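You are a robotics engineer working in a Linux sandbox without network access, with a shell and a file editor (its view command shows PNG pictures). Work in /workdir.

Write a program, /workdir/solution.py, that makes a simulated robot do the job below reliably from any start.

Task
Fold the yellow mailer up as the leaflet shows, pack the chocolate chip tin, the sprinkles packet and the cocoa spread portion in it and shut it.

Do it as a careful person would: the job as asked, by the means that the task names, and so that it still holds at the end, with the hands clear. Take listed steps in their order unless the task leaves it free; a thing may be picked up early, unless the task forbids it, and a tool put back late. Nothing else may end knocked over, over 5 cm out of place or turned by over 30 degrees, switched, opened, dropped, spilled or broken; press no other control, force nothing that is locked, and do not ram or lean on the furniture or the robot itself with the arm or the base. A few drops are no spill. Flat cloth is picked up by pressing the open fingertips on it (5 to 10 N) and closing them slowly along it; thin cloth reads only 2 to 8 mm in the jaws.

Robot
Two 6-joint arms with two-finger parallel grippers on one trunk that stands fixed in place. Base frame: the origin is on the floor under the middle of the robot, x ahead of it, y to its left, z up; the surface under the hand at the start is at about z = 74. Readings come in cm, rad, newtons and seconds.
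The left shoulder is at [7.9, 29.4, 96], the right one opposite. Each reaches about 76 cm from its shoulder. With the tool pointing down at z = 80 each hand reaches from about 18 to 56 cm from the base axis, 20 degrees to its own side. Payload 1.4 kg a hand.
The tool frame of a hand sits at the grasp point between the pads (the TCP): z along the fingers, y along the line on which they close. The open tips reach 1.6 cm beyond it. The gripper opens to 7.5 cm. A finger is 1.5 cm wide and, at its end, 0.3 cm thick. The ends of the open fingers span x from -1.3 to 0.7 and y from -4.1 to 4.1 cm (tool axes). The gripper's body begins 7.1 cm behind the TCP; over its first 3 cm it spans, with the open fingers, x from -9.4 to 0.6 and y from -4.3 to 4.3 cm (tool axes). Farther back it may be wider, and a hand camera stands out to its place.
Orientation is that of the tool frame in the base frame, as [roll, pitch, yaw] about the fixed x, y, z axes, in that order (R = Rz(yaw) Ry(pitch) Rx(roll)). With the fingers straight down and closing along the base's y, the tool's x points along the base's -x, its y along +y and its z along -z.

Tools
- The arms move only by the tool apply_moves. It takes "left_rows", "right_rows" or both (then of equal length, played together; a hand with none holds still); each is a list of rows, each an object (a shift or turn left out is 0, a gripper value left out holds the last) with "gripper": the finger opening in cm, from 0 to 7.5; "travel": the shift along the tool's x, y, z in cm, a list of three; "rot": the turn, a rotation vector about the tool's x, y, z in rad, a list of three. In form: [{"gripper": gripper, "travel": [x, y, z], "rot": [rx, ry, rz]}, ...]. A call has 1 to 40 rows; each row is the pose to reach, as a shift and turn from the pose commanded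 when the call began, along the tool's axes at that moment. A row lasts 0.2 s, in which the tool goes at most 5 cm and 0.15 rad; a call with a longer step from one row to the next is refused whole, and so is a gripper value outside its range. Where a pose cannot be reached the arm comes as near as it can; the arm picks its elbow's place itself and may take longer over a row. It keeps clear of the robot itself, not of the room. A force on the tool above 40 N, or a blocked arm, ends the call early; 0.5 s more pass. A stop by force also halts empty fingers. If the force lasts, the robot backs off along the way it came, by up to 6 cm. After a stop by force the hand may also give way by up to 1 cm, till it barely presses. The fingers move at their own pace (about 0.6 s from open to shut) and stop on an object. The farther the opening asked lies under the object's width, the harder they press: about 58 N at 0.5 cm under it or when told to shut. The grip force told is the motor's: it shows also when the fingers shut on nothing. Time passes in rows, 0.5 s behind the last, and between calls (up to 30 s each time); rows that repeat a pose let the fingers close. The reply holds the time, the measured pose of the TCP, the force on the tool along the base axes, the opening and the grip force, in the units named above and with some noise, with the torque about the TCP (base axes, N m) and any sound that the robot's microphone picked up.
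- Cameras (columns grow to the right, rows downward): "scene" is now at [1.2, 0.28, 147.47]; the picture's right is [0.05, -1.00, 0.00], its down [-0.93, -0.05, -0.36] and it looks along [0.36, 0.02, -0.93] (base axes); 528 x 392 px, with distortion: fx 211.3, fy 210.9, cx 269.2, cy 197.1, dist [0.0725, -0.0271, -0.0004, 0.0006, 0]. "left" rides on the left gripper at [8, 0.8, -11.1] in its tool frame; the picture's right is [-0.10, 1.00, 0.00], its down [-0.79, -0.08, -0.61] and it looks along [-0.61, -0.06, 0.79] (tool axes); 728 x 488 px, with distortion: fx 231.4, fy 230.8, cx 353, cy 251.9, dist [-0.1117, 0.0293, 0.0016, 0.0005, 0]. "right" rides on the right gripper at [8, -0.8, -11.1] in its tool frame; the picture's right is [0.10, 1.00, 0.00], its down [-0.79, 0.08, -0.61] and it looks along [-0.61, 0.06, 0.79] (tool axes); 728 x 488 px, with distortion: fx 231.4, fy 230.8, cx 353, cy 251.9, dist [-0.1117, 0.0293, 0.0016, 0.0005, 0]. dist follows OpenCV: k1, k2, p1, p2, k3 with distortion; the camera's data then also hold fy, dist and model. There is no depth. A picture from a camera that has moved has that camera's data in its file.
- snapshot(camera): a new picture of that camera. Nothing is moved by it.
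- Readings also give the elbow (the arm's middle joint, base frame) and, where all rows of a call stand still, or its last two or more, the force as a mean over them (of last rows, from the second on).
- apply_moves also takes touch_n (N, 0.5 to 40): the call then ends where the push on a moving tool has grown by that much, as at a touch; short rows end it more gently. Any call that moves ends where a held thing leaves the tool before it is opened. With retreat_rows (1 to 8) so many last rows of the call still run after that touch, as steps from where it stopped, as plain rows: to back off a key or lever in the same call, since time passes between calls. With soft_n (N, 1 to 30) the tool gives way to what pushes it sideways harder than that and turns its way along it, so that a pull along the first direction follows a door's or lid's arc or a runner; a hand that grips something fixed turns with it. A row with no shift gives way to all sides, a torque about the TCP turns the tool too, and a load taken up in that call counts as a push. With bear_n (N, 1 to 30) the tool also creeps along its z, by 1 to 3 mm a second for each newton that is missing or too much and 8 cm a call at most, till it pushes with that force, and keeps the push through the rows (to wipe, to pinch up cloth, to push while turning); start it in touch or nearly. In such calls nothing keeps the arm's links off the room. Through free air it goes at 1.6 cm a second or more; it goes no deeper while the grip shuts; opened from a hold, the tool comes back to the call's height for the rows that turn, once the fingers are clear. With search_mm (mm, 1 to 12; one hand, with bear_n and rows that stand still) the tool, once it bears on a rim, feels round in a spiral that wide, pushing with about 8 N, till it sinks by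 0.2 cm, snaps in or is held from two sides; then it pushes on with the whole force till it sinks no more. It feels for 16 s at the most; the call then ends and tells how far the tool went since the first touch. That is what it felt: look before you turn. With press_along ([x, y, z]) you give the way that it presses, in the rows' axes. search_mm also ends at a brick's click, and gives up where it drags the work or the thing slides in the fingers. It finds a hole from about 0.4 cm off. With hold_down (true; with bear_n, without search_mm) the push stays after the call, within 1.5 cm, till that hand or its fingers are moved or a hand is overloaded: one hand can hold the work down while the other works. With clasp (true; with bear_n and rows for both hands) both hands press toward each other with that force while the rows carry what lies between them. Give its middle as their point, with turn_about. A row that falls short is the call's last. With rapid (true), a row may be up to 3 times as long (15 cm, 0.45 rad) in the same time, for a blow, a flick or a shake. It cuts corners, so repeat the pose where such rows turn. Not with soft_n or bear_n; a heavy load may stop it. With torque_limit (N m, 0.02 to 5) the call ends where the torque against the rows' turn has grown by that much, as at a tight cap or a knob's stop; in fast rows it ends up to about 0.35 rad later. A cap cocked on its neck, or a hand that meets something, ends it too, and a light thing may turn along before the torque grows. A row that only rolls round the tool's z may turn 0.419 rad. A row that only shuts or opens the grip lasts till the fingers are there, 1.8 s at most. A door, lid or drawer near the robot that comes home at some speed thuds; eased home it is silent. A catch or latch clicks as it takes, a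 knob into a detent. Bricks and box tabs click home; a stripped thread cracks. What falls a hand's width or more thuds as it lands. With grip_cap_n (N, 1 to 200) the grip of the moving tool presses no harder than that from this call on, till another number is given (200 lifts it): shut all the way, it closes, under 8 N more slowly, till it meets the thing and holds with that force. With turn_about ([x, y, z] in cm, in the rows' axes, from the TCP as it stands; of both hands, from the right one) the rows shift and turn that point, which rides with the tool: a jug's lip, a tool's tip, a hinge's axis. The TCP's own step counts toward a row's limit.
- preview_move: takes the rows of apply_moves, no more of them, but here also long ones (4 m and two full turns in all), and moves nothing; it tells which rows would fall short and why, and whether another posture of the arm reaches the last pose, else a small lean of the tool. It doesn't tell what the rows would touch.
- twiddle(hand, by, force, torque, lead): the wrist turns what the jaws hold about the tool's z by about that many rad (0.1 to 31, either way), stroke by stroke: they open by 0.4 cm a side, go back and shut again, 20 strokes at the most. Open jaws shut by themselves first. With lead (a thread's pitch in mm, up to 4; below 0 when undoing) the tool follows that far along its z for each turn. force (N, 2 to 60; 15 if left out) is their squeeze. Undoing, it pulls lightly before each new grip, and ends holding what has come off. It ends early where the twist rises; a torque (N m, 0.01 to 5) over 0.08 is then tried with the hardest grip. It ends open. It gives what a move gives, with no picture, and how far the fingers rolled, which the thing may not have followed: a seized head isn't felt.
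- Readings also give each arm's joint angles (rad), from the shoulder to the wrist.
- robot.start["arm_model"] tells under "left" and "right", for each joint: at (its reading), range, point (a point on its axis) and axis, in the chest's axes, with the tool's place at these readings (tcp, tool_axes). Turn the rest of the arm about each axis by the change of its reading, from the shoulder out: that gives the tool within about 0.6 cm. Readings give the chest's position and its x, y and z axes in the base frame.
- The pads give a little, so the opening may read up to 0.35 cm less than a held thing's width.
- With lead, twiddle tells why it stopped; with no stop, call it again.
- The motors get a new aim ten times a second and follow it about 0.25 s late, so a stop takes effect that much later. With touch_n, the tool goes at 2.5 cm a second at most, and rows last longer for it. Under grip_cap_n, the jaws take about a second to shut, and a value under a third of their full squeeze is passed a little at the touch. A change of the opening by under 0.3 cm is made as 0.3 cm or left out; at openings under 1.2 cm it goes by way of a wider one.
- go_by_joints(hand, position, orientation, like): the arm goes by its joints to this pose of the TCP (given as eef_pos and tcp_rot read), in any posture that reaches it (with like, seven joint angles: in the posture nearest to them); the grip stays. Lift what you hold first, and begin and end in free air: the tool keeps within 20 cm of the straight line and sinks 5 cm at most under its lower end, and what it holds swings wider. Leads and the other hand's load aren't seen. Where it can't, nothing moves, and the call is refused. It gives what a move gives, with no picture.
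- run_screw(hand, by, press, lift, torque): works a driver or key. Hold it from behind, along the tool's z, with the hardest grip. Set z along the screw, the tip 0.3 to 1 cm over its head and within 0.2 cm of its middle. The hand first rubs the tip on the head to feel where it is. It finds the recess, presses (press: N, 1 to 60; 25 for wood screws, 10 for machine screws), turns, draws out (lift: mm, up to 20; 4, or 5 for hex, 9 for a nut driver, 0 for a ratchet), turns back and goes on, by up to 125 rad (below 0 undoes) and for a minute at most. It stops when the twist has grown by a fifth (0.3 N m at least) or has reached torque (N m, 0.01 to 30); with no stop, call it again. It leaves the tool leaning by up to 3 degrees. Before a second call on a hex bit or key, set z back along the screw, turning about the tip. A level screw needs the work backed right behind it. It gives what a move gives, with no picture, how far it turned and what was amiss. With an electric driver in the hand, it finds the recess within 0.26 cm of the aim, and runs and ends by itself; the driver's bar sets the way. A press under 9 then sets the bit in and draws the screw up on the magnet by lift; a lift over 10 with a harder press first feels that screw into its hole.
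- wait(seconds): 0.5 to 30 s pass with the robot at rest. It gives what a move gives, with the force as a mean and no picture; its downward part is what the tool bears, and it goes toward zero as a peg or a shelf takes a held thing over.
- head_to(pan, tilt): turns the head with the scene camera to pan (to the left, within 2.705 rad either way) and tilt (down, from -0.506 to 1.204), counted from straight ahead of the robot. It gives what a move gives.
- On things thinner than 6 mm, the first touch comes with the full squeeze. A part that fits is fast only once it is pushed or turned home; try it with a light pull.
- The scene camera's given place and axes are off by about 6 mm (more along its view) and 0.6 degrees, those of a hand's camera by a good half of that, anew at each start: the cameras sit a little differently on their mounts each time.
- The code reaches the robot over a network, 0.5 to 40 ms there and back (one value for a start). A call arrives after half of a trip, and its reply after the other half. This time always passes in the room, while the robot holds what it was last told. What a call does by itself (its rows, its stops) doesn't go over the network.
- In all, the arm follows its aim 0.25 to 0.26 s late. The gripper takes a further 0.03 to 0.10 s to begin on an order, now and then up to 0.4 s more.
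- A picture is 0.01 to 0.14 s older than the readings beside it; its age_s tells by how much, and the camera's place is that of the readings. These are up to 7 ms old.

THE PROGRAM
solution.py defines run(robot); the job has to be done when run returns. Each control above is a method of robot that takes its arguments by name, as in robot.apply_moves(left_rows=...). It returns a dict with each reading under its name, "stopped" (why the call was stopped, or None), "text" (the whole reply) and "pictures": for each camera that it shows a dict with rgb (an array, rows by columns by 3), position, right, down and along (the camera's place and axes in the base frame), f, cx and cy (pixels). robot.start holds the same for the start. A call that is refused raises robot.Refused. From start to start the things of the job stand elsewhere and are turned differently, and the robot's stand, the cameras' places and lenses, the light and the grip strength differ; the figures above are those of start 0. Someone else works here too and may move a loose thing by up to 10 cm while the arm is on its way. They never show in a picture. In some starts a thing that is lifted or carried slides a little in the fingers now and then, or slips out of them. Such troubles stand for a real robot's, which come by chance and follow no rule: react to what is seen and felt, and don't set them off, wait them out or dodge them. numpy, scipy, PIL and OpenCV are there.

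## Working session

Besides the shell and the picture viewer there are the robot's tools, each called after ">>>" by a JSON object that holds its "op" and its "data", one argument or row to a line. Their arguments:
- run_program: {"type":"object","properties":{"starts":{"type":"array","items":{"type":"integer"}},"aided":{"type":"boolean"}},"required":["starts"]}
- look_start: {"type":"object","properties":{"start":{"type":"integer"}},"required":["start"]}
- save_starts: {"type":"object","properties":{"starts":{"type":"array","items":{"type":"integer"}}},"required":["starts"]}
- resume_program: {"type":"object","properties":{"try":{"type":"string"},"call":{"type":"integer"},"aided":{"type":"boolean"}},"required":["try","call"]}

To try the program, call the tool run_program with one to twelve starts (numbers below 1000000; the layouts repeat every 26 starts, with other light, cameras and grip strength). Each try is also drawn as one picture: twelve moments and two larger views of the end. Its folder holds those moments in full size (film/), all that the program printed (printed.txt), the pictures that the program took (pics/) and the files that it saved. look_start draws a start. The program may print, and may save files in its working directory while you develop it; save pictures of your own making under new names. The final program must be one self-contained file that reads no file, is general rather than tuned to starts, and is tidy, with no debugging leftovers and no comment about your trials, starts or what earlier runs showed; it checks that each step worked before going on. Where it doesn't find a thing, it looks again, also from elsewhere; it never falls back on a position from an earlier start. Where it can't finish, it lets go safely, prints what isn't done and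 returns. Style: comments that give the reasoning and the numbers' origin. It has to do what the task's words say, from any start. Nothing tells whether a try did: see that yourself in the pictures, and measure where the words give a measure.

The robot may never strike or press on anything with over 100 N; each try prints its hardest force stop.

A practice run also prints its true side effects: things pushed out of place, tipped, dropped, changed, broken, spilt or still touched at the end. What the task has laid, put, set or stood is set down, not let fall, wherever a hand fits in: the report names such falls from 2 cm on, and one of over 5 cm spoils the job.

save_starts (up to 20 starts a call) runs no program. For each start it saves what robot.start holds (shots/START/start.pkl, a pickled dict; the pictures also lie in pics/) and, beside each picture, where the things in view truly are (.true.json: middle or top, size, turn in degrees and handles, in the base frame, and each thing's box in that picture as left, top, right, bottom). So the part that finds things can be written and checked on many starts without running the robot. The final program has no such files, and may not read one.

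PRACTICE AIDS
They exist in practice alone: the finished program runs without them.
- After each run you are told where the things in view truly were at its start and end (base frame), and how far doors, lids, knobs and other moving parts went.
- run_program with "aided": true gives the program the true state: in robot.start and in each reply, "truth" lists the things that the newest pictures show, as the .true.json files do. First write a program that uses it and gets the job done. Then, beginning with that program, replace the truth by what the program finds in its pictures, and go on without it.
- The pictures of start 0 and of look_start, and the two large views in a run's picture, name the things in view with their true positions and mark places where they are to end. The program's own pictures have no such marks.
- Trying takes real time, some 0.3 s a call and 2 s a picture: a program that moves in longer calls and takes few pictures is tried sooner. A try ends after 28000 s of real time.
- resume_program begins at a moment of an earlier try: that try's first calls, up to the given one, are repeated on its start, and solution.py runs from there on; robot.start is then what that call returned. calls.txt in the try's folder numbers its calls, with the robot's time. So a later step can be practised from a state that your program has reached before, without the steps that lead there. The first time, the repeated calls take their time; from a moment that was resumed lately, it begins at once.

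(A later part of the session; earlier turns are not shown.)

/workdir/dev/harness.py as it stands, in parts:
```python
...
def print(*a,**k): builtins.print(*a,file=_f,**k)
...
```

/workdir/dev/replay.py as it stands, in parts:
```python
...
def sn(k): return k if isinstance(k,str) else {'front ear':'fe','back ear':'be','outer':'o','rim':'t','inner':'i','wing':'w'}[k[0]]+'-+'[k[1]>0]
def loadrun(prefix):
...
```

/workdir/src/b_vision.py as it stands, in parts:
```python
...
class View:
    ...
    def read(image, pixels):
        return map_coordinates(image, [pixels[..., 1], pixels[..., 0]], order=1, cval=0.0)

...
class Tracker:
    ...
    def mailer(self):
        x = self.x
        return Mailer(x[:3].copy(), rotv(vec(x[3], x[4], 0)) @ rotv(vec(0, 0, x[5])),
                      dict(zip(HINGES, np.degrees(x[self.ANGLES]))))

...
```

```bash
cd /workdir && cat src/b_vision.py
```

```text
# ---------------------------------------------------------------- pictures
DARK = 75       # brightness under which a pixel is taken for a gripper


class View:
    """A picture with its lens and the best guess of the camera's pose."""

    def __init__(self, camera, picture, joints=None):
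        self.camera, self.joints, self.rgb = camera, joints, picture['rgb']
        self.told = (np.array(picture['position'], float),
                     np.array([picture['right'], picture['down'], picture['along']]).T)
        self.eye, self.axes = self.told
        self.focal = vec(picture['f'], picture.get('fy', picture['f']))
        self.middle = vec(picture['cx'], picture['cy'])
        self.dist = np.array(picture.get('dist', [0] * 5), float)
        self.size = self.rgb.shape[1::-1]
        self.smooth = cv2.GaussianBlur(self.rgb.astype(np.float32), (0, 0), 0.7)
        red, green, blue = self.smooth.transpose(2, 0, 1)
        self.light = self.smooth.max(2)
        # The card reads 0.6 to 0.9 in any light, the wooden top 0.15 to 0.35, grey things 0.
        self.yellow = (np.minimum(red, 1.15 * green) - blue) / (red + 10)
        # +1 for card, -1 for anything else, 0 where a gripper may hide it.
        self.card = np.clip((self.yellow - 0.45) * 10, -np.float32(self.light > DARK), 1)

    def project(self, points):
        local = (np.asarray(points, float) - self.eye) @ self.axes
        xy = local[..., :2] / np.maximum(local[..., 2:], 0.05)
        x, y = xy[..., 0], xy[..., 1]
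        k1, k2, p1, p2, k3 = self.dist
        r = np.minimum(x * x + y * y, 4.5)      # the lens model holds only inside the picture
        radial = 1 + k1 * r + k2 * r * r + k3 * r ** 3
        bent = np.stack([x * radial + 2 * p1 * x * y + p2 * (r + 2 * x * x),
                         y * radial + p1 * (r + 2 * y * y) + 2 * p2 * x * y], -1)
        return bent * self.focal + self.middle

    def sees(self, points, border=2):
        pixels = self.project(points)
        ahead = (points - self.eye) @ self.axes[:, 2] > 3
        return ahead & ((pixels >= border) & (pixels < np.array(self.size) - border)).all(-1)

    @staticmethod
    def read(image, pixels):
        return map_coordinates(image, [pixels[..., 1], pixels[..., 0]], order=1, cval=0.0)

    def from_above(self, image, xs, ys, z=TABLE):
        """The picture laid out on a level plane, rows along x; and where it is in view."""
        grid = np.stack(np.meshgrid(xs, ys, [z], indexing='ij'), -1)[:, :, 0]
        pixels = self.project(grid).astype(np.float32)
        return cv2.remap(image, pixels[..., 0], pixels[..., 1], cv2.INTER_LINEAR), self.sees(grid)

    def agreement(self, mailer):
        """Square centimetres of card within the mailer's outline, less those of anything else."""
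        mask = np.zeros(self.size[::-1], np.uint8)
        for name, panel in PANELS.items():
            # The lens bends straight edges, so each is drawn in four pieces.
            points = panel.corners[:, None] + panel.sides[:, None] * np.arange(4)[:, None] / 4
            pixels = self.project(mailer.on(name, points.reshape(-1, 3))).clip(-2000, 3000)
            cv2.fillPoly(mask, [np.round(pixels * 8).astype(np.int32)], 1, shift=3)
        return self.card[mask > 0].sum() * (np.linalg.norm(mailer.centre - self.eye) / self.focal[0]) ** 2


def sample_edges():
    """Points every 0.5 cm along the panels' edges, as (panel, point, direction)."""
    owners, points, ways = [], [], []
    for i, (name, panel) in enumerate(PANELS.items()):
        for corner, side in zip(panel.corners, panel.sides):
            length = np.linalg.norm(side)
            if length < 1:
                continue
            for t in np.linspace(0.3, length - 0.3, int(2 * length)) / length:
                point = corner + t * side
                if name == 'front' and abs(point[0]) < 1.5 and point[1] < -11:
                    continue        # the thumb notch
                owners.append(i)
                points.append(point)
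                ways.append(side / length)
    return np.array(owners), np.array(points), np.array(ways)


EDGE_OWNER, EDGE_POINT, EDGE_WAY = sample_edges()
MOVES = np.array([[hinge in lineage(name) for hinge in HINGES] for name in PANELS])


class Tracker:
    """One Kalman filter over the mailer's pose, its crease angles, and the errors of the cameras
    and arms. Fitting the mailer's edges in a hand picture thus also tells where that hand truly is.
    """
    POSE, ANGLES, HEAD = slice(0, 6), slice(6, 22), slice(22, 28)
    SIZE = 76
    # Links give way under load, in rad per N m (fitted to pictures of a pressing hand).
    FLEX = vec(0.65, 0.65, 0.65, 5.7, 5.7, 5.7) / 1000
    MIDDLE = vec(40, 0, TABLE)

    def __init__(self, start):
        self.kin = {hand: Kinematics(start, hand) for hand in HANDS}
        self.x, spread = np.zeros(self.SIZE), np.zeros(self.SIZE)
        self.x[2] = TABLE + CARD / 2
        spread[self.POSE], spread[self.ANGLES] = [3, 3, 0.03, 0.002, 0.002, 0.1], 0.002
        spread[self.HEAD] = [0.6, 0.6, 1.0] + [0.01] * 3
        self.parts, self.lens, self.last_joints = {}, {}, {}
        for hand, first in zip(HANDS, (28, 52)):
            # Joint zeros, the arm's foot, the camera's mount, and the rest, which varies with posture.
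            part = {key: slice(first + 6 * i, first + 6 * i + 6)
                    for i, key in enumerate(('joints', 'foot', 'mount', 'local'))}
            spread[part['joints']] = np.radians([1, 1, 1.5, 2.5, 2, 2.5])
            spread[part['foot']] = [0.8] * 3 + [0.01] * 3
            spread[part['mount']] = [0.3] * 3 + [0.006] * 3
            spread[part['local']] = [0.15] * 3 + [0.005] * 3
            self.parts[hand] = part
            p = np.array(start[hand + '_eef_pos'])
            rot = Rotation.from_euler('xyz', start[hand + '_tcp_rot']).as_matrix()
            eye, axes = View(hand, start['pictures'][hand]).told
            self.lens[hand] = ((eye - p) @ rot, rot.T @ axes)
        self.spread = spread
        self.cov = np.diag(spread ** 2)
        # The fingertips are known to be only some millimetres off over the table.
        for hand, side in zip(HANDS, (1, -1)):
            kin = self.kin[hand]
            q, _ = kin.solve(vec(42, 10 * side, 80), np.diag([-1.0, 1, -1]))
            self.update(self.tool(hand, q)[2][:3], kin.pose(q)[0] - self.tool(hand, q)[0], 0.4)

    def update(self, jac, error, sigma):
        gain = self.cov @ jac.T @ np.linalg.inv(jac @ self.cov @ jac.T + sigma ** 2 * np.eye(len(jac)))
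        self.x = self.x + gain @ error
        self.cov = self.cov - gain @ jac @ self.cov

    def assume(self, index, value, sigma):
        self.x[index] = value
        self.cov[index, :] = self.cov[:, index] = 0
        self.cov[index, index] = sigma ** 2

    def expect_pose(self, centre, yaw, shift, swing):
        for index, value, sigma in ((0, centre[0], shift), (1, centre[1], shift),
                                    (5, np.radians(yaw), np.radians(swing))):
            self.assume(index, value, sigma)

    def expect_angle(self, name, angle, sigma):
        self.assume(6 + HINGES.index(name), np.radians(angle), np.radians(sigma))

    def loosen(self, shift, swing, hinges):
        """The mailer has been touched. It may have moved by about this much, and a folded crease
        stays wherever it is left within some 10 degrees."""
        self.cov[[0, 1, 5], [0, 1, 5]] += vec(shift, shift, np.radians(swing)) ** 2
        for index in (6 + HINGES.index(name) for name in hinges):
            self.cov[index, index] += np.radians(5 if self.x[index] > 0.3 else 1) ** 2

    def mailer(self):
        x = self.x
        return Mailer(x[:3].copy(), rotv(vec(x[3], x[4], 0)) @ rotv(vec(0, 0, x[5])),
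                      dict(zip(HINGES, np.degrees(x[self.ANGLES]))))

    def sag(self, hand, q, force):
        """How far the links bend under the gripper's weight (10 N) and its push on the world."""
        p, rot, points, axes = self.kin[hand].chain(q)
        moments = np.cross(p - 8 * rot[:, 2] - points, -10 * EZ) - np.cross(p - points, force)
        return self.FLEX * (moments * axes).sum(1) / 100

    def tool(self, hand, q, force=np.zeros(3)):
        """The true TCP and tool axes at these readings, and how they shift and turn with the state."""
        part = self.parts[hand]
        foot, local = self.x[part['foot']], self.x[part['local']]
        p, rot, jac = self.kin[hand].jacobian(q + self.x[part['joints']] + self.sag(hand, q, force))
        twist = np.zeros((6, self.SIZE))
        twist[:, part['joints']] = jac
        twist[:, part['foot']] = twist[:, part['local']] = np.eye(6)
        twist[:3, part['foot'].start + 3:part['foot'].stop] = np.cross(np.eye(3), p - self.MIDDLE).T
        return (p + foot[:3] + np.cross(foot[3:], p - self.MIDDLE) + local[:3],
                rotv(foot[3:] + local[3:]) @ rot, twist)

    def joints_for(self, hand, p, rot, force=np.zeros(3)):
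        """The readings at which the tool truly has this pose, and the room to the joints' limits."""
        part = self.parts[hand]
        foot, local = self.x[part['foot']], self.x[part['local']]
        q, room = self.kin[hand].solve(p - foot[:3] - np.cross(foot[3:], p - self.MIDDLE) - local[:3],
                                       rotv(-foot[3:] - local[3:]) @ rot)
        return q - self.x[part['joints']] - self.sag(hand, q, force), room

    def place(self, view):
        """Give a view its best pose; returns how that shifts and turns with the state."""
        if view.camera == 'scene':
            eye, axes = view.told
            error, twist = self.x[self.HEAD], np.zeros((6, self.SIZE))
            view.eye, view.axes = eye + axes @ error[:3], axes @ rotv(error[3:])
            twist[:, self.HEAD] = np.kron(np.eye(2), axes)
            return twist
        p, rot, twist = self.tool(view.camera, *view.joints)
        (eye, axes), mount = self.lens[view.camera], self.parts[view.camera]['mount']
        view.eye = p + rot @ (eye + self.x[mount][:3])
        view.axes = rot @ rotv(self.x[mount][3:]) @ axes
        twist[:3] += np.cross(twist[3:].T, view.eye - p).T
        twist[:, mount] = np.kron(np.eye(2), rot)
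        return twist

    def new_posture(self, hand, q):
        """The posture's own error is forgotten over about a radian of joint travel."""
        keep = np.exp(-np.linalg.norm(q - self.last_joints.get(hand, q)))
        self.last_joints[hand], part = q, self.parts[hand]['local']
        self.x[part] *= keep
        self.cov[part, :] *= keep
        self.cov[:, part] *= keep
        self.cov[part, part] += np.diag((1 - keep ** 2) * self.spread[part] ** 2)

    def find_fingertips(self, view, opening):
        """The fingertips ride with the camera, so their place in the picture shows its mount."""
        hand = view.camera
        for side in (1, -1):
            twist = self.place(view)
            p, rot, tool_twist = self.tool(hand, *view.joints)
            tip = p + rot @ vec(0.6, side * (opening / 2 + 0.2), 1.6)
            pixel = view.project(tip)
            x, y = np.round(pixel).astype(int) - 18
            patch = cv2.resize(view.light[y:y + 36, x:x + 36], None, fx=4, fy=4)
            bright, dark = np.median(patch[:16]), np.percentile(patch[100:], 10)
            _, labels = cv2.connectedComponents((patch < (bright + dark) / 2).astype(np.uint8))
            rows, columns = np.nonzero(labels == np.bincount(labels[-1])[1:].argmax() + 1
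                                       if labels[-1].any() else labels < 0)
            if bright < dark + 70 or not len(rows) or not 8 < rows.min() < 120:
                continue
            if np.ptp(columns[rows < rows.min() + 16]) > 44:
                continue        # something dark lies right behind the tip
            seen = vec(columns[rows < rows.min() + 8].mean() + 0.5, rows.min()) / 4 - 0.5 + (x, y)
            slope = (view.project(tip + 0.01 * np.eye(3)) - pixel).T / 0.01
            motion = (tool_twist[:3] + np.cross(tool_twist[3:].T, tip - p).T
                      - twist[:3] - np.cross(twist[3:].T, tip - view.eye).T)
            self.update(slope @ motion, seen - pixel, 0.7)

    def edge_errors(self, view, mailer, cov, widest):
        """How far the picture's card edges lie from the model's, in pixels across the edge."""
        twist = self.place(view)
        rots = np.array([mailer.frames[name][1] for name in PANELS])[EDGE_OWNER]
        origins = np.array([mailer.frames[name][0] for name in PANELS])[EDGE_OWNER]
        points = origins + np.einsum('nij,nj->ni', rots, EDGE_POINT)
        keep = np.nonzero(view.sees(points))[0]
        points, rots, owner = points[keep], rots[keep], EDGE_OWNER[keep]
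        ways = np.einsum('nij,nj->ni', rots, EDGE_WAY[keep])
        across = unit(np.cross(ways, points - view.eye))
        across *= np.sign((across * np.cross(ways, rots[:, :, 2])).sum(1))[:, None]
        pixel_size = np.linalg.norm(points - view.eye, axis=1) / view.focal[0]
        step = across * pixel_size[:, None]
        inside, _ = mailer.trace(view.eye, points - 1.5 * step)
        outside = np.maximum(mailer.trace(view.eye, points + 1.5 * step)[0],
                             mailer.trace(view.eye, points + 4 * step)[0])
        keep = (inside == owner) & (outside < 0)
        points, rots, owner, ways, step, pixel_size = (
            a[keep] for a in (points, rots, owner, ways, step, pixel_size))

        pixels = view.project(points)
        slope = np.stack([view.project(points + 0.01 * e) - pixels for e in np.eye(3)], -1) / 0.01
        along = np.einsum('nij,nj->ni', slope, ways)
        normal = unit(along[:, ::-1] * [-1, 1])
        normal *= np.sign(np.einsum('ni,nij,nj->n', normal, slope, step))[:, None]
        pull = np.einsum('ni,nij->nj', normal, slope)
        jac = -np.c_[pull, np.cross(points - view.eye, pull)] @ twist
        jac[:, self.POSE] = np.c_[pull, np.cross(points - mailer.centre, pull)]
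        for i, name in enumerate(HINGES):
            panel = PANELS[name]
            lever = np.cross(points - mailer.on(name, panel.crease), pull)
            jac[:, 6 + i] = MOVES[owner, i] * (lever @ (mailer.frames[name][1] @ panel.axis))

        reach = np.clip(2.5 * np.sqrt(((jac @ cov) * jac).sum(1)) + 2, 3, widest)
        offsets = np.arange(-widest - 2, widest + 2.1, 0.5)
        line = pixels[:, None] + offsets[:, None] * normal[:, None]
        yellow, light = view.read(view.yellow, line), view.read(view.light, line)
        drop = yellow[:, :-4] - yellow[:, 4:]
        lit = light[:, 8:] > DARK
        drop = drop[:, 2:-2] * (lit & (yellow[:, :-8] > 0.45) & (yellow[:, 8:] < 0.5))
        offsets = offsets[4:-4]
        score = drop * np.exp(-(offsets / reach[:, None]) ** 2) * (abs(offsets) <= reach[:, None])
        best, each = np.clip(score.argmax(1), 1, len(offsets) - 2), np.arange(len(points))
        before, peak, after = (drop[each, best + k] for k in (-1, 0, 1))
        error = offsets[best] + 0.5 * np.clip(
            0.5 * (before - after) / np.minimum(before - 2 * peak + after, -1e-6), -1, 1)
        error -= CARD / 2 * abs((pull * rots[:, :, 2]).sum(1))
        good = (peak > 0.1) & (score.max(1) > 0)
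        # Half a pixel of noise and half a millimetre of model error.
        sigma = np.hypot(0.5, 0.05 / pixel_size)
        return jac[good], error[good], sigma[good], reach[good], owner[good]

    def fit(self, views):
        """Fit the state to the card's edges, searching ever closer to them."""
        prior, knowledge, cov = self.x.copy(), np.linalg.inv(self.cov), self.cov
        for share, widest in ((1, 36), (0.4, 24), (0.15, 16), (0.05, 10), (0.01, 6), (0, 4), (0, 4)):
            mailer = self.mailer()
            found = [self.edge_errors(view, mailer, share * self.cov + cov * (share < 1), widest)
                     for view in views]
            jac, error, sigma, reach, owner = (np.concatenate(a) for a in zip(*found))
            step, scale = np.zeros(self.SIZE), np.maximum(sigma, reach / 4)
            for _ in range(8):
                # Neighbouring points err alike, so about five count as one.
                weight = 0.2 / (scale ** 2 + (error - jac @ step) ** 2)
                info = knowledge + (jac.T * weight) @ jac
                step = np.linalg.solve(info, jac.T @ (weight * error) + knowledge @ (prior - self.x))
            self.x, cov = self.x + step, np.linalg.inv(info)
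        self.cov = (cov + cov.T) / 2
        for view in views:
            self.place(view)

    def survey(self, views, hinges):
        """Edges are found only near where they are expected. So after the fit each of these creases
        is also tried at every other angle, and if one suits the pictures better, it is fitted anew."""
        def agreement(shape):
            return sum(view.agreement(shape) for view in views)

        before, found = (self.x.copy(), self.cov.copy()), {}
        self.fit(views)
        mailer = self.mailer()
        for name in hinges:
            # Another angle has to explain 4 square cm more, and more still the farther off it is.
            score, angle = max((agreement(mailer.bent({name: a})) - 0.03 * abs(a - mailer.angles[name]), a)
                               for a in range(0, 121, 8))
            if score > agreement(mailer) + 4:
                found[name] = angle
                mailer = mailer.bent(found)
        if found:
            self.x, self.cov = before
            for name, angle in found.items():
                self.expect_angle(name, angle, 6)
            self.fit(views)


def search_mailer(view, mailer, yaws):
    """The mailer moved to where it covers most card, by trying every place at these yaws; and
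    that match, which is 1 if it covers nothing else."""
    cell = 0.5
    xs, ys = np.arange(-10, 115, cell), np.arange(-75, 75, cell)
    card, seen = view.from_above(view.card, xs, ys)
    half, best = int(32 / cell), (None, -1)
    for yaw in yaws:
        shape, turned = np.zeros((2 * half + 1, 2 * half + 1), np.float32), mailer.moved(mailer.centre, yaw)
        for name in PANELS:
            rays = turned.outline(name) - view.eye
            corners = view.eye + rays * (TABLE - view.eye[2]) / rays[:, 2:] - mailer.centre
            cv2.fillConvexPoly(shape, np.round((corners[:, 1::-1] / cell + half) * 16).astype(np.int32), 1, shift=4)
        match = cv2.matchTemplate(card * seen, shape, cv2.TM_CCORR) / shape.sum()
        i, j = np.unravel_index(match.argmax(), match.shape)
        if match[i, j] > best[1]:
            best = (mailer.moved((xs[i + half], ys[j + half]), yaw), match[i, j])
    return best


def find_table_edge(view):
    """The near edge's x straight ahead: the line where dim floor gives way to bright wood."""
    xs, ys = np.arange(15, 52, 0.2), np.arange(-40, 40.1, 1.0)
    colour, seen = view.from_above(view.rgb.astype(np.float32), xs, ys)
    light, warm = colour.max(2), colour[..., 0] - colour[..., 2]
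    rise = np.clip(light[6:] - light[:-6], 0, 120) * (warm[6:] > 12) * (warm[6:] < 110) * seen[:-6]
    rise = cv2.blur(rise.astype(np.float32), (1, 3))
    best = (20, None)
    for slope in np.arange(-0.15, 0.151, 0.005):
        rows = np.arange(len(rise))[:, None] + slope * ys / 0.2
        score = map_coordinates(rise, [rows, np.indices(rows.shape)[1]], order=1).mean(1)
        if score.max() > best[0]:
            best = (score.max(), xs[score.argmax() + 3])
    return best[1]
```

```bash
cd /workdir && cat dev/harness.py && cat dev/build.sh dev/o.sh dev/oo.sh dev/xf.py
```

```text
# ---- dev harness
import pickle,base64,builtins,traceback,time
np.set_printoptions(precision=2,suppress=True,linewidth=200)
_f=open('out.txt','w',buffering=1)
def print(*a,**k): builtins.print(*a,file=_f,**k)
SH={'right front ear':('front ear',1),'left front ear':('front ear',-1),'right back ear':('back ear',1),'left back ear':('back ear',-1),'front wall':'front','back wall':'back','right outer wall':('outer',1),'left outer wall':('outer',-1),'right wall top':('rim',1),'left wall top':('rim',-1),'right inner wall':('inner',1),'left inner wall':('inner',-1),'lid':'lid','tuck flap':'flap','right lid wing':('wing',1),'left lid wing':('wing',-1)}
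def sn(k): return k if isinstance(k,str) else {'front ear':'fe','back ear':'be','outer':'o','rim':'t','inner':'i','wing':'w'}[k[0]]+'-+'[k[1]>0]
WATCH=True
class Spy:
    def __init__(s,robot): s._r=robot; s.start=robot.start; s.n=0; s.log=[]; s.Refused=robot.Refused; s.ang={}; s.fresh=set(); s.pose=None; s.items={}; s.note(robot.start); s.job=None; s.last=robot.start
    def note(s,r):
        if r.get('truth'): s.fresh=set()
        for t in r.get('truth') or []:
            if t['name']=='yellow mailer': s.pose=(t['centre'],t['yaw'],t['tilt'])
            elif t['name'][14:] in SH and 'now' in t: s.ang[SH[t['name'][14:]]]=t['now']; s.fresh.add(SH[t['name'][14:]])
            elif 'centre' in t: s.items[t['name']]=t
    def __getattr__(s,name):
        def call(**k):
            old=s.pose; r=getattr(s._r,name)(**k); s.n+=1; s.note(r)
            if WATCH and old and (np.hypot(*(np.array(old[0])-s.pose[0])[:2])>.45 or abs(old[1]-s.pose[1])>2):
                fr=[f.name for f in traceback.extract_stack()[:-1] if f.name not in('g','play','run','trial','<module>')][-3:]; print('   moved',s.n,fr,s.pose)
            extra=[l for l in r.get('text','').split('\n') if l and not l.startswith(('t:','left_','right_','left j','right j','chest','head'))]
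            if name in('apply_moves','go_by_joints') and (extra or r['stopped']): print('   !',s.n,r['stopped'],extra)
            if name=='apply_moves' and s.job:
                A=s.job.arms; A.reply=r; B=[body(s.job.tracker.kin[h],h,A.actual(h).p,A.actual(h).axes,A.opening(h)) for h in HANDS]; g=gap(*B)
                if g[0]<1.5: print('   hands close',s.n,float(g[0]),*g[1:])
            if name=='snapshot' and s.job:
                T=s.job.tracker; c=k['camera']; A=s.job.arms
                s.log.append(dict(n=s.n,camera=c,joints=None if c=='scene' else (A.joints(c),A.aim[c].force),x=T.x.copy(),cov=T.cov.copy(),ang=dict(s.ang),fresh=set(s.fresh),pose=s.pose,items=dict(s.items),hands={h:(A.actual(h).p,A.actual(h).axes,A.opening(h)) for h in HANDS}))
            if 't' in r: s.last=r
            return r
        return call
    def say(s,*a):
        print(f"#{s.n} t{s.last['t']:.0f}",*a,'|',s.pose,' '.join(f"{sn(k)}={v:.0f}"+('' if k in s.fresh else '?') for k,v in s.ang.items() if abs(v)>1.5))
def keep(job,label):
    r=job.robot; st=dict(n=r.n,tracker={k:v for k,v in job.tracker.__dict__.items() if k!='kin'},kin={h:job.tracker.kin[h].__dict__ for h in HANDS},
        arms={k:v for k,v in job.arms.__dict__.items() if k not in('robot','tracker','reply','aim','move')},aim={h:a.__dict__ for h,a in job.arms.aim.items()},
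        job={k:v for k,v in job.__dict__.items() if k not in('robot','tracker','arms','views') and not callable(v)},spy=(r.ang,r.pose,r.items))
    pickle.dump(st,open(f'state_{r.n}.pkl','wb')); label and r.say('KEEP',label)
def begin(robot):
    r=Spy(robot)
    if not RESUME: job=Job(r); r.job=job; return job
    st=pickle.loads(base64.b64decode(RESUME)); r.n=st['n']; r.ang,r.pose,r.items=st['spy']; r.note(robot.start)
    def mk(c,d): o=c.__new__(c); o.__dict__.update(d); return o
    T=mk(Tracker,st['tracker']); T.kin={h:mk(Kinematics,d) for h,d in st['kin'].items()}
    A=mk(Arms,st['arms']); A.robot,A.tracker,A.reply=r,T,robot.start; A.aim={h:mk(Aim,d) for h,d in st['aim'].items()}
    job=mk(Job,st['job']); job.robot,job.tracker,job.arms,job.views=r,T,A,[]; r.job=job; return job
def use_truth(job,pose=False):
    r=job.robot
    for k in r.fresh: job.tracker.expect_angle(k,r.ang[k],.5)
    if pose: job.tracker.expect_pose(r.pose[0],r.pose[1],.5,1)
def est(job,*a):
    m=job.tracker.mailer(); job.robot.say(*a,'est',m.centre[:2],round(wrap(m.yaw),1),' '.join(f"{sn(k)}={v:.0f}" for k,v in m.angles.items() if abs(v)>2.5))
def tipat(job,h):
    m=job.tracker.mailer(); a=job.arms.actual(h)
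    return f"{h[0]} uvz {(a.tip-m.centre)@m.axes} err {a.tip-job.arms.aim[h].tip} f {job.arms.aim[h].force.round(1)} F {np.round(job.arms.reply[h+'_wrist_force']).astype(int)} w {job.arms.opening(h)}"
def trace(job,*names):
    for n in names:
        def mk(f,n):
            def g(*a,**k):
                x=f(*a,**k); est(job,n,*[y for y in a if isinstance(y,(str,int))]); return x
            return g
        setattr(job,n,mk(getattr(job,n),n))
def run(robot):
    job=begin(robot)
    try: trial(job)
    except Exception: print('\n'.join(l for l in traceback.format_exc().split('\n')[-14:] if '~~' not in l and '^^' not in l))
    pickle.dump(job.robot.log,open('log.pkl','wb'))
def chatty(job,hand,*names):
    A,r=job.arms,job.robot; mv=A.move
    def move(*a,**k):
        mv(*a,**k); print(' ',r.n,tipat(job,hand),' '.join(f"{sn(n)}={r.ang.get(n,0):.0f}"+('' if n in r.fresh else '?') for n in names),r.pose)
    A.move=move
def filmy(job,hand,cams,*names):
    A,r=job.arms,job.robot; mv=A.move
    def move(*a,**k):
        mv(*a,**k)
        for c in cams: A.view(c)
        print(' ',r.n,tipat(job,hand),' '.join(f"{sn(n)}={r.ang.get(n,0):.0f}"+('' if n in r.fresh else '?') for n in names),r.pose)
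    A.move=move
def diff(job):
    r,m=job.robot,job.mailer
    e=' '.join(f"{sn(k)}={v:.0f}"+(f"/{m.angles[k]:.0f}" if abs(v-m.angles[k])>2.5 else '')+('' if k in r.fresh else '?') for k,v in r.ang.items() if max(abs(v),abs(m.angles[k]))>4 and (k in job.free or abs(v-90)>9))
    return f"({r.pose[0][0]},{r.pose[0][1]}){r.pose[1]:.0f}"+(f" tilt{r.pose[2]}" if r.pose[2] else '')+f" e{np.linalg.norm(m.centre[:2]-r.pose[0][:2]):.1f}/{wrap(m.yaw-r.pose[1]):.0f} {e}"
def itemsay(job,name):
    r=job.robot; t=r.items.get(name)
    if not t: return ''
    l=(np.array(t['centre'])-r.pose[0])@turn(EZ,r.pose[1])
    return f" in{l.round(1)} {wrap(t['yaw']-r.pose[1]):.0f} t{t['tilt']}" if abs(l[0])<10 and abs(l[1])<7 else f" at{t['centre']} {t['yaw']} t{t['tilt']}"
def full(job,upto=99,tries=2):
    global WATCH; WATCH=False
    r=job.robot; steps=job.plan(); first=getattr(job,'stage',0)
    if first: job.take_stock()
    for i,(words,act,done) in list(enumerate(steps))[first:upto]:
        def act2():
            act2.n+=1
            if act2.n>1: print(f'   AGAIN #{r.n}',words,diff(job),*[itemsay(job,it.name) for it in ITEMS if it.name in words])
            try: act()
            except (Failed,r.Refused) as e: print(f'   TROUBLE #{r.n}',words,str(e)[:150],[f.name for f in traceback.extract_tb(e.__traceback__)][1:-1]); raise
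        act2.n=0
        try: job.achieve(act2,done,tries)
        finally: print(f"{i} #{r.n} t{r.last['t']:.0f}",words.replace('the ',''),diff(job),*[itemsay(job,it.name) for it in ITEMS if it.name in words or 'shut' in words])
        job.stage=i+1; keep(job,None)
#!/bin/sh
# dev/build.sh dev/xN.py [RUNPREFIX CALL]
cd /workdir; cat src/*.py dev/body.py dev/harness.py $1 > solution.py
if [ -n "$2" ]; then echo "RESUME='$(base64 -w0 runs/$2*/state_$3.pkl)'" >> solution.py; else echo "RESUME=None" >> solution.py; fi
python3 -c "import ast;ast.parse(open('solution.py').read())"
#!/bin/sh
cd /workdir; for d in $(ls -d runs/* | tail -${1:-1}); do echo "== $d"; cat $d/out.txt; done
sh /workdir/dev/o.sh $1 | sed -E 's/(fe|be|o|t|i)[-+]=[0-9]+\??\ ?//g'
def trial(job): full(job)
```

```bash
cd /workdir && cat src/a_geometry.py | sed -n 95,244p; cat runs/068_start14/out.txt; ls runs/068_start14/pics | grep png | tr '\n' ' '; cat dev/mont.py; cat dev/replay.py
```

```text
            step = rotv(axis * angle)
            shift = shift + rot @ (point - step @ point)
            rot = rot @ step
        return rot @ self.tcp + shift, rot @ self.tool, np.array(points), np.array(axes)

    def pose(self, q):
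        return self.chain(q)[:2]

    def jacobian(self, q):
        p, rot, points, axes = self.chain(q)
        return p, rot, np.vstack([np.cross(axes, p - points).T, axes.T])

    def solve(self, p, rot):
        """Joint angles for a pose, and the room left to the nearest limit (below 0: out of reach)."""
        x, y, z = self.plane @ (p + rot @ self.wrist_in_tool - self.points[0])
        swing = math.atan2(y, x)
        hand = rotv((0, 0, -swing)) @ self.plane @ rot
        pitch = complex(*hand[::2, 2]) / complex(*self.hand[::2, 2])
        pitch /= abs(pitch) + 1e-12
        shoulder, elbow, cuff, wrist = self.knots
        upper, fore = elbow - shoulder, cuff - elbow
        span = complex(math.hypot(x, y), z) + (cuff - wrist) * pitch - shoulder
        cos = (abs(span) ** 2 - abs(upper) ** 2 - abs(fore) ** 2) / (2 * abs(upper) * abs(fore))
        bend = cmath.rect(1, -math.acos(min(1, max(-1, cos)))) / (fore / upper) * abs(fore / upper)
        lift = cmath.phase(span / (upper + fore * bend))
        fifth = complex(*self.fifth[::2]) * pitch
        across, before = hand[0] * fifth.real + hand[2] * fifth.imag, self.fifth @ self.hand
        q = self.zero + (
            swing * np.sign(self.axes[0][2]), -lift, -cmath.phase(bend),
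            lift + cmath.phase(bend) - cmath.phase(pitch),
            (math.asin(min(1, max(-1, hand[1, 2]))) - math.asin(self.hand[1, 2]))
            * np.sign(np.cross(self.fifth, self.hand[:, 2])[1]),
            (math.atan2(before[1], before[0]) - math.atan2(across[1], across[0]))
            * np.sign(self.axes[5] @ self.tool[:, 2]))
        middle = self.limits.mean(1)
        q = (q - middle + np.pi) % (2 * np.pi) - np.pi + middle
        return q, min((q - self.limits[:, 0]).min(), (self.limits[:, 1] - q).min(), 3 * (0.95 - cos))


# ---------------------------------------------------------------- the mailer
# The blank, measured in rectified hand-camera pictures. Its frame lies in the middle of the floor
# panel: u runs along the length, v toward the lid. Paired panels are keyed by (name, sign of u).
CARD = 0.15
HALF_LENGTH, HALF_DEPTH, HEIGHT = 9.57, 5.6, 6.0


def lay_out_blank():
    """For each panel: its parent, a point of its crease, the way it sticks out, its outline."""
    def both(half):
        return half + [(-u, v) for u, v in half[::-1]]

    panels = {
        'floor': (None, (0, 0), (0, 1), both([(9.57, -5.6), (9.57, 5.6)])),
        'front': ('floor', (0, -5.6), (0, -1), both([(9.35, -11.5), (9.35, -5.6)])),
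        'back': ('floor', (0, 5.6), (0, 1), both([(9.35, 5.6), (9.35, 11.6)])),
        'lid': ('back', (0, 11.6), (0, 1), both([(8.75, 11.6), (8.75, 22.57)])),
        'flap': ('lid', (0, 22.57), (0, 1),
                 both([(8.17, 22.57), (8.17, 26.2), (7.6, 27.5), (6.3, 28.08)])),
    }
    ear = [(9.35, 5.8), (13.9, 5.8), (14.3, 6.2), (14.3, 9.83), (11.93, 11.23), (9.35, 11.42)]
    wing = [(8.75, 11.75), (10, 12.05), (11, 12.67), (12, 13.67), (13, 15), (13.77, 16.4),
            (13.77, 20.27), (8.75, 22)]
    for s in (1, -1):
        for name, parent, outline in (
                ('front ear', 'front', [(u, -v) for u, v in ear]),
                ('back ear', 'back', ear),
                ('wing', 'lid', wing),
                ('outer', 'floor', [(9.57, -5.63), (15.6, -5.63), (15.6, 5.63), (9.57, 5.63)]),
                ('rim', ('outer', s), [(15.6, -5.33), (16.05, -5.33), (16.05, 5.33), (15.6, 5.33)]),
                ('inner', ('rim', s),
                 [(16.05, -5.33), (21.8, -5.08), (21.8, 5.08), (16.05, 5.33)])):
            panels[name, s] = (parent, (s * outline[0][0], 0), (s, 0),
                               [(s * u, v) for u, v in outline])
    return panels


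class Panel:
    def __init__(self, parent, crease, out, outline):
        self.parent = parent
        self.crease, self.out = vec(*crease, 0), vec(*out, 0)
        self.axis = np.cross(self.out, EZ)      # a positive angle folds the panel up
        corners = np.c_[np.array(outline, float), np.zeros(len(outline))]
        if np.cross(corners[1] - corners[0], corners[2] - corners[1])[2] < 0:
            corners = corners[::-1]
        self.corners = corners
        self.sides = np.roll(corners, -1, 0) - corners
        self.normals = unit(np.cross(self.sides, EZ))
        self.offsets = (self.normals * corners).sum(1)


PANELS = {name: Panel(*spec) for name, spec in lay_out_blank().items()}
HINGES = list(PANELS)[1:]


def lineage(name):
    """The hinges that move a panel."""
    return [] if name == 'floor' else lineage(PANELS[name].parent) + [name]


class Mailer:
    """The blank at a place, with its creases at given angles."""

    def __init__(self, centre, axes, angles):
        self.centre, self.axes, self.angles = centre, axes, angles
        self.yaw = bearing(axes[:, 0])
        self.frames = {'floor': (centre, axes)}
        for name in HINGES:
            panel = PANELS[name]
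            origin, rot = self.frames[panel.parent]
            folded = rot @ turn(panel.axis, angles[name])
            self.frames[name] = (origin + (rot - folded) @ panel.crease, folded)

    def at(self, u, v, z=0.0):
        return self.centre + self.axes @ vec(u, v, z)

    def on(self, name, points):
        """Where points of a panel, given as they lie in the flat blank, now are."""
        origin, rot = self.frames[name]
        return origin + np.asarray(points, float) @ rot.T

    def outline(self, name):
        return self.on(name, PANELS[name].corners)

    def bent(self, angles):
        return Mailer(self.centre, self.axes, {**self.angles, **angles})

    def moved(self, centre, yaw):
        return Mailer(vec(centre[0], centre[1], self.centre[2]), turn(EZ, yaw), self.angles)

    def distance(self, points):
        """From each point to the nearest panel."""
        nearest = np.full(len(points), np.inf)
        for name, panel in PANELS.items():
            origin, rot = self.frames[name]
            local = (points - origin) @ rot
            beside = np.maximum((local @ panel.normals.T - panel.offsets).max(1), 0)
            nearest = np.minimum(nearest, np.hypot(beside, local[:, 2]))
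        return nearest

    def trace(self, eye, targets):
        """The first panel (-1: none) on the ray to each target, and its depth (the target's is 1)."""
        first, depth = np.full(len(targets), -1), np.full(len(targets), np.inf)
        for i, (name, panel) in enumerate(PANELS.items()):
            origin, rot = self.frames[name]
            start, rays = (eye - origin) @ rot, (targets - eye) @ rot
            t = -start[2] / np.where(abs(rays[:, 2]) < 1e-9, 1e-9, rays[:, 2])
            inside = ((start + t[:, None] * rays) @ panel.normals.T <= panel.offsets).all(1)
            hit = inside & (t > 0) & (t < depth)
            first[hit], depth[hit] = i, t[hit]
        return first, depth
0 #22 t43 find blank and table (41.3,7.1)-93 e0.4/1 
1 #39 t72 put chocolate chip tin aside (41.3,7.1)-93 e0.4/1   at[45.9, -41.7, 75.1] -31.0 t0
2 #56 t104 put sprinkles packet aside (41.3,7.1)-93 e0.4/1   at[37.4, -41.7, 75.0] 75.0 t0
3 #74 t136 put cocoa spread portion aside (41.3,7.1)-93 e0.4/1   at[46.2, 40.8, 74.9] 104.0 t0
4 #97 t195 fold front wall up (39.9,0.5)-90 e0.4/0 front=84/75?
5 #141 t299 fold back wall up (52.0,3.3)90 e0.6/-0 front=84? back=84?
6 #173 t356 turn front to robot (42.3,-0.5)-90 e0.4/-0 front=84/80? back=79?
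7 #194 t408 fold right ears in (42.3,-0.7)-91 e0.4/0 front=84/88? fe+=87/82 back=70? be+=77?
8 #215 t457 fold left ears in (41.9,-0.5)-91 e0.4/0 fe-=83 front=84/90? fe+=87/95 be-=78/81? back=66? be+=77?
   AGAIN #257 roll and lock the left side (42.8,-1.2)-94 e0.4/-0 fe-=83 o-=52? t-=38/54 i-=75/58 front=84/81? fe+=69/92 be-=89/81? back=84? be+=62/68
9 #295 t617 roll and lock left side (42.8,-3.3)-93 e0.4/-0 fe-=86? o-=52? t-=30/48 i-=78/55 front=83? fe+=57/93 be-=86/83? back=84? be+=56/61
Traceback (most recent call last):
  File "solution.py", line 1823, in run
    try: trial(job)
  File "solution.py", line 1861, in trial
    def trial(job): full(job)
  File "solution.py", line 1858, in full
    try: job.achieve(act2,done,tries)
  File "solution.py", line 1047, in achieve
    raise Failed(trouble)
<run_path>.Failed: it did not work

000_left.png 000_right.png 000_scene.png 002_scene.png 003_left.png 004_right.png 006_left.png 009_left.png 013_right.png 016_right.png 020_scene.png 021_left.png 022_right.png 024_scene.png 025_left.png 026_right.png 029_right.png 045_scene.png 046_left.png 047_right.png 050_right.png 067_scene.png 068_left.png 069_right.png 072_left.png 089_scene.png 090_left.png 091_right.png 096_scene.png 097_left.png 098_right.png 103_right.png 108_right.png 117_scene.png 118_left.png 119_right.png 121_left.png 130_left.png 131_scene.png 134_left.png 146_left.png 147_scene.png 152_right.png 158_right.png 167_scene.png 168_left.png 169_right.png 171_left.png 183_left.png 184_scene.png 187_left.png 198_left.png 199_scene.png 201_scene.png 202_left.png 203_right.png 205_left.png 213_right.png 218_right.png 224_scene.png 225_left.png 226_right.png 228_right.png 236_left.png 241_left.png 247_scene.png 248_left.png 249_right.png 251_right.png 262_right.png 265_right.png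 292_scene.png 293_left.png 294_right.png 296_right.png 301_right.png 304_right.png 332_scene.png 333_left.png 334_right.png import sys,glob
from PIL import Image
def mont(files,out='v/a.png',cols=2,scale=1.0,rot=True):
    ims=[]
    for f in files:
        im=Image.open(f).convert('RGB')
        if rot and ('left' in f or 'right' in f): im=im.rotate(180)
        if 'scene' in f: im=im.crop((120,60,420,261)).resize((728,488),Image.LANCZOS)
        ims.append(im.resize((int(728*scale),int(488*scale)),Image.LANCZOS))
    w,h=ims[0].size
    W=Image.new('RGB',(w*cols,h*((len(ims)+cols-1)//cols)))
    for i,im in enumerate(ims): W.paste(im,((i%cols)*w,(i//cols)*h))
    W.save(out)
if __name__=='__main__':
    run=sorted(glob.glob(f'runs/{sys.argv[1]}*'))[0] if sys.argv[1]!='-' else sorted(glob.glob('runs/*'))[-1]
    cols=int(sys.argv[2]); sc=float(sys.argv[3])
    al=[f for f in sorted(glob.glob(run+'/pics/*.png')) if '/000_' not in f]
    fs=[al[int(i)] for i in sys.argv[4:]] if len(sys.argv)>4 else al
    print([f.split('/')[-1] for f in fs]); mont(fs,cols=cols,scale=sc)
# offline: views + logged tracker states of a run
import pickle,glob,json
from PIL import Image
for f in sorted(glob.glob('src/*.py')): exec(open(f).read())
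np.set_printoptions(precision=2,suppress=True,linewidth=200)
def sn(k): return k if isinstance(k,str) else {'front ear':'fe','back ear':'be','outer':'o','rim':'t','inner':'i','wing':'w'}[k[0]]+'-+'[k[1]>0]
def loadrun(prefix):
    d=sorted(glob.glob(f'runs/{prefix}*'))[0]; log=pickle.load(open(d+'/log.pkl','rb'))
    st=pickle.load(open(sorted(glob.glob(d+'/state_*.pkl'))[0],'rb'))
    def mk(c,dd): o=c.__new__(c); o.__dict__.update(dd); return o
    T=mk(Tracker,st['tracker']); T.kin={h:mk(Kinematics,k) for h,k in st['kin'].items()}
    fs=[f for f in sorted(glob.glob(d+'/pics/*.png')) if '/000_' not in f][-len(log):]
    for e,f in zip(log,fs):
        assert e['camera'] in f,(e['camera'],f)
        p=json.load(open(f[:-3]+'json')); p['rgb']=np.array(Image.open(f).convert('RGB')); e['pic']=p; e['file']=f
    return T,log
def restore(T,e):
    T.x,T.cov=e['x'].copy(),e['cov'].copy(); v=View(e['camera'],e['pic'],e['joints']); T.place(v); return v
def overlay(v,m,scale=1.0):
    im=np.ascontiguousarray(v.rgb.copy())
    for n in PANELS:
        c=m.outline(n); P=np.concatenate([np.linspace(a,b,8) for a,b in zip(c,np.roll(c,-1,0))]); px=v.project(P); ok=v.sees(P,-50)
        for a,b,o1,o2 in zip(px,px[1:],ok,ok[1:]):
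            if o1 and o2: cv2.line(im,tuple(np.round(a*16).astype(int)),tuple(np.round(b*16).astype(int)),(255,0,255),1,cv2.LINE_AA,4)
    im=Image.fromarray(im)
    im=im.crop((120,60,420,261)) if v.camera=='scene' else im.rotate(180)
    return im.resize((int(728*scale),int(488*scale)),Image.LANCZOS)
def sheet(ims,cols=2,out='v/a.png'):
    w,h=ims[0].size; W=Image.new('RGB',(w*cols,h*((len(ims)+cols-1)//cols)))
    for i,im in enumerate(ims): W.paste(im,((i%cols)*w,(i//cols)*h))
    W.save(out)
def show(m): return f"{m.centre[:2]} {wrap(m.yaw):.1f} "+' '.join(f"{sn(k)}={v:.0f}" for k,v in m.angles.items() if abs(v)>2.5)
```

```bash
cd /workdir && cat > /tmp/r1.py <<'E'
exec(open('dev/replay.py').read())
T,log=loadrun('068')
K=['front','back',('front ear',1),('back ear',1),('front ear',-1),('back ear',-1),('outer',-1)]
for i,e in enumerate(log[:-1]):
    if e['n']<85: continue
    T.x=log[i+1]['x']; m=T.mailer()
    print(i,e['n'],e['file'].split('/')[-1],' '.join(f"{sn(k)}={e['ang'].get(k,0):.0f}{'' if k in e['fresh'] else '?'}/{m.angles[k]:.0f}" for k in K),(m.centre[:2]-e['pose'][0][:2]).round(2))
E
python3 /tmp/r1.py
```

```text
29 89 108_right.png front=0/83 back=0/-0 fe+=0/1 be+=0?/-0 fe-=0/1 be-=0/-1 o-=0/-0 [-0.26  0.21]
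30 95 117_scene.png front=84?/83 back=-0?/-0 fe+=-1/1 be+=0?/-0 fe-=-1/1 be-=0/-1 o-=0/-0 [-0.56  0.31]
31 96 118_left.png front=84?/83 back=-0?/-0 fe+=-1/1 be+=0?/-0 fe-=-1/1 be-=0/-1 o-=0/-0 [-0.56  0.31]
32 97 119_right.png front=84?/75 back=-0?/-1 fe+=-1/1 be+=0?/-1 fe-=-1/1 be-=0/-1 o-=0/-1 [-0.28  0.32]
33 99 121_left.png front=84/75 back=-0/-1 fe+=-1/1 be+=0/-0 fe-=-1/1 be-=0/-1 o-=0/-1 [2.84 5.71]
34 107 130_left.png front=84/75 back=-0/-1 fe+=-1/1 be+=0/-0 fe-=-1/1 be-=0/-1 o-=0/-1 [-0.06  0.31]
35 108 131_scene.png front=84/84 back=-0/-1 fe+=-1/0 be+=0/-0 fe-=-1/1 be-=0/-1 o-=0/-1 [-0.31  0.3 ]
36 111 134_left.png front=84/84 back=-0/-2 fe+=-1/0 be+=0/-1 fe-=-1/1 be-=0/-1 o-=0/-1 [ 8.7 -1.9]
37 121 146_left.png front=84/84 back=-0/-2 fe+=-1/0 be+=0/-1 fe-=-1/1 be-=0/-1 o-=0/-1 [-0.4  0.6]
38 122 147_scene.png front=84/85 back=-0/-1 fe+=-1/1 be+=0/-0 fe-=-1/1 be-=0/-1 o-=0/-1 [-0.25  0.34]
39 126 152_right.png front=84/84 back=-0/-0 fe+=-1/1 be+=0/0 fe-=-1?/1 be-=0?/-1 o-=0?/-1 [-0.11  0.56]
40 132 158_right.png front=84/83 back=-0/84 fe+=-1/1 be+=0/1 fe-=-1?/1 be-=0?/-1 o-=0?/-1 [-0.13  0.5 ]
41 139 167_scene.png front=84?/83 back=84?/84 fe+=-1?/1 be+=-1/1 fe-=-1?/1 be-=-1/-1 o-=0?/-1 [-0.23  0.5 ]
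42 140 168_left.png front=84?/83 back=84?/84 fe+=-1?/1 be+=-1/1 fe-=-1?/1 be-=-1/-1 o-=0?/-1 [-0.23  0.5 ]
43 141 169_right.png front=84?/86 back=84?/85 fe+=-1?/1 be+=-1/-0 fe-=-1?/1 be-=-1/-1 o-=0?/-1 [-0.37  0.43]
44 143 171_left.png front=84/85 back=84/85 fe+=-1/1 be+=-1/0 fe-=-1/1 be-=-1?/-1 o-=0?/-0 [-9.74 -1.17]
45 154 183_left.png front=84/85 back=81/85 fe+=-1/1 be+=-1/0 fe-=-1/1 be-=-1?/-1 o-=0?/-0 [-0.24  0.33]
46 155 184_scene.png front=84/85 back=81/82 fe+=-1/1 be+=-1/1 fe-=-1/1 be-=-1?/-1 o-=0?/0 [-0.32  0.3 ]
47 158 187_left.png front=84/85 back=81/81 fe+=-1/1 be+=-1?/1 fe-=-1/1 be-=-1/-1 o-=0/0 [-0.5 -1.8]
48 168 198_left.png front=84/85 back=79/81 fe+=-1/1 be+=-1/1 fe-=-1/1 be-=-1?/-1 o-=0/0 [-0.3  0.5]
49 169 199_scene.png front=84/84 back=79/80 fe+=-1/1 be+=-1/1 fe-=-1/1 be-=-1?/-1 o-=0/0 [-0.3   0.36]
50 171 201_scene.png front=84?/84 back=79?/80 fe+=-1/1 be+=-1?/1 fe-=-1/1 be-=-1?/-1 o-=0/0 [-0.3   0.36]
51 172 202_left.png front=84?/84 back=79?/80 fe+=-1/1 be+=-1?/1 fe-=-1/1 be-=-1?/-1 o-=0/0 [-0.3   0.36]
52 173 203_right.png front=84?/80 back=79?/80 fe+=-1/0 be+=-1?/1 fe-=-1/-0 be-=-1?/-0 o-=0/-0 [-0.24  0.32]
53 175 205_left.png front=84/84 back=79/79 fe+=-1/82 be+=-1?/0 fe-=-1/0 be-=-1/-0 o-=0/-0 [-0.42  0.03]
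54 182 213_right.png front=90/88 back=78/80 fe+=87/82 be+=-1/82 fe-=-1/-0 be-=-1/1 o-=0/-1 [-0.18  0.35]
55 187 218_right.png front=90/90 back=70/72 fe+=87/82 be+=77/83 fe-=-1/0 be-=-1?/-1 o-=0/-1 [-0.18  0.5 ]
56 192 224_scene.png front=84?/90 back=70?/72 fe+=87/82 be+=77?/83 fe-=-1/0 be-=-1?/-1 o-=0/-1 [-0.18  0.4 ]
57 193 225_left.png front=84?/90 back=70?/72 fe+=87/82 be+=77?/83 fe-=-1/0 be-=-1?/-1 o-=0/-1 [-0.18  0.4 ]
58 194 226_right.png front=84?/88 back=70?/72 fe+=87/82 be+=77?/79 fe-=-1/-1 be-=-1?/-0 o-=0/-0 [-0.26  0.32]
59 196 228_right.png front=84/85 back=70/70 fe+=87/82 be+=77/79 fe-=-1/82 be-=-1?/-0 o-=0?/-0 [-0.37  0.64]
60 203 236_left.png front=90/88 back=71/72 fe+=87/96 be+=77/73 fe-=83/82 be-=-1/82 o-=0/-1 [-0.24  0.48]
61 208 241_left.png front=90/91 back=66?/66 fe+=87/95 be+=77/74 fe-=83/83 be-=78/83 o-=0/0 [-0.17  0.51]
62 213 247_scene.png front=84?/91 back=66?/66 fe+=87/95 be+=77?/74 fe-=83/83 be-=78?/83 o-=0/0 [-0.17  0.41]
63 214 248_left.png front=84?/91 back=66?/66 fe+=87/95 be+=77?/74 fe-=83/83 be-=78?/83 o-=0/0 [-0.17  0.41]
64 215 249_right.png front=84?/90 back=66?/68 fe+=87/95 be+=77?/77 fe-=83/83 be-=78?/81 o-=0/0 [-0.28  0.31]
65 217 251_right.png front=84/86 back=66/66 fe+=87/95 be+=77/77 fe-=83/83 be-=78/80 o-=0?/33 [-0.42  0.6 ]
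66 227 262_right.png front=84/88 back=68/87 fe+=87/95 be+=77/77 fe-=83/82 be-=78/80 o-=33/35 [-0.47  0.56]
67 230 265_right.png front=84?/82 back=89/89 fe+=86/92 be+=78/77 fe-=83/81 be-=78?/80 o-=17/50 [-0.29  0.5 ]
68 255 292_scene.png front=84?/82 back=84?/89 fe+=69/92 be+=62/77 fe-=83/81 be-=89?/80 o-=52?/50 [-1.39  1.3 ]
69 256 293_left.png front=84?/82 back=84?/89 fe+=69/92 be+=62/77 fe-=83/81 be-=89?/80 o-=52?/50 [-1.39  1.3 ]
70 257 294_right.png front=84?/81 back=84?/85 fe+=69/92 be+=62/68 fe-=83/83 be-=89?/81 o-=52?/50 [-0.16  0.38]
71 259 296_right.png front=84/85 back=84/83 fe+=69/92 be+=62/68 fe-=83/84 be-=89?/81 o-=52?/50 [-0.38  0.72]
72 264 301_right.png front=84/88 back=82/87 fe+=70/92 be+=62/68 fe-=83/84 be-=89?/82 o-=52?/50 [-0.33  0.62]
73 267 304_right.png front=89/88 back=90/90 fe+=62/93 be+=47/68 fe-=83?/84 be-=87/82 o-=52?/50 [-0.09  0.36]
74 293 332_scene.png front=83?/88 back=84?/90 fe+=57/93 be+=56/68 fe-=86?/84 be-=86?/82 o-=52?/50 [-1.39  3.36]
75 294 333_left.png front=83?/88 back=84?/90 fe+=57/93 be+=56/68 fe-=86?/84 be-=86?/82 o-=52?/50 [-1.39  3.36]
```

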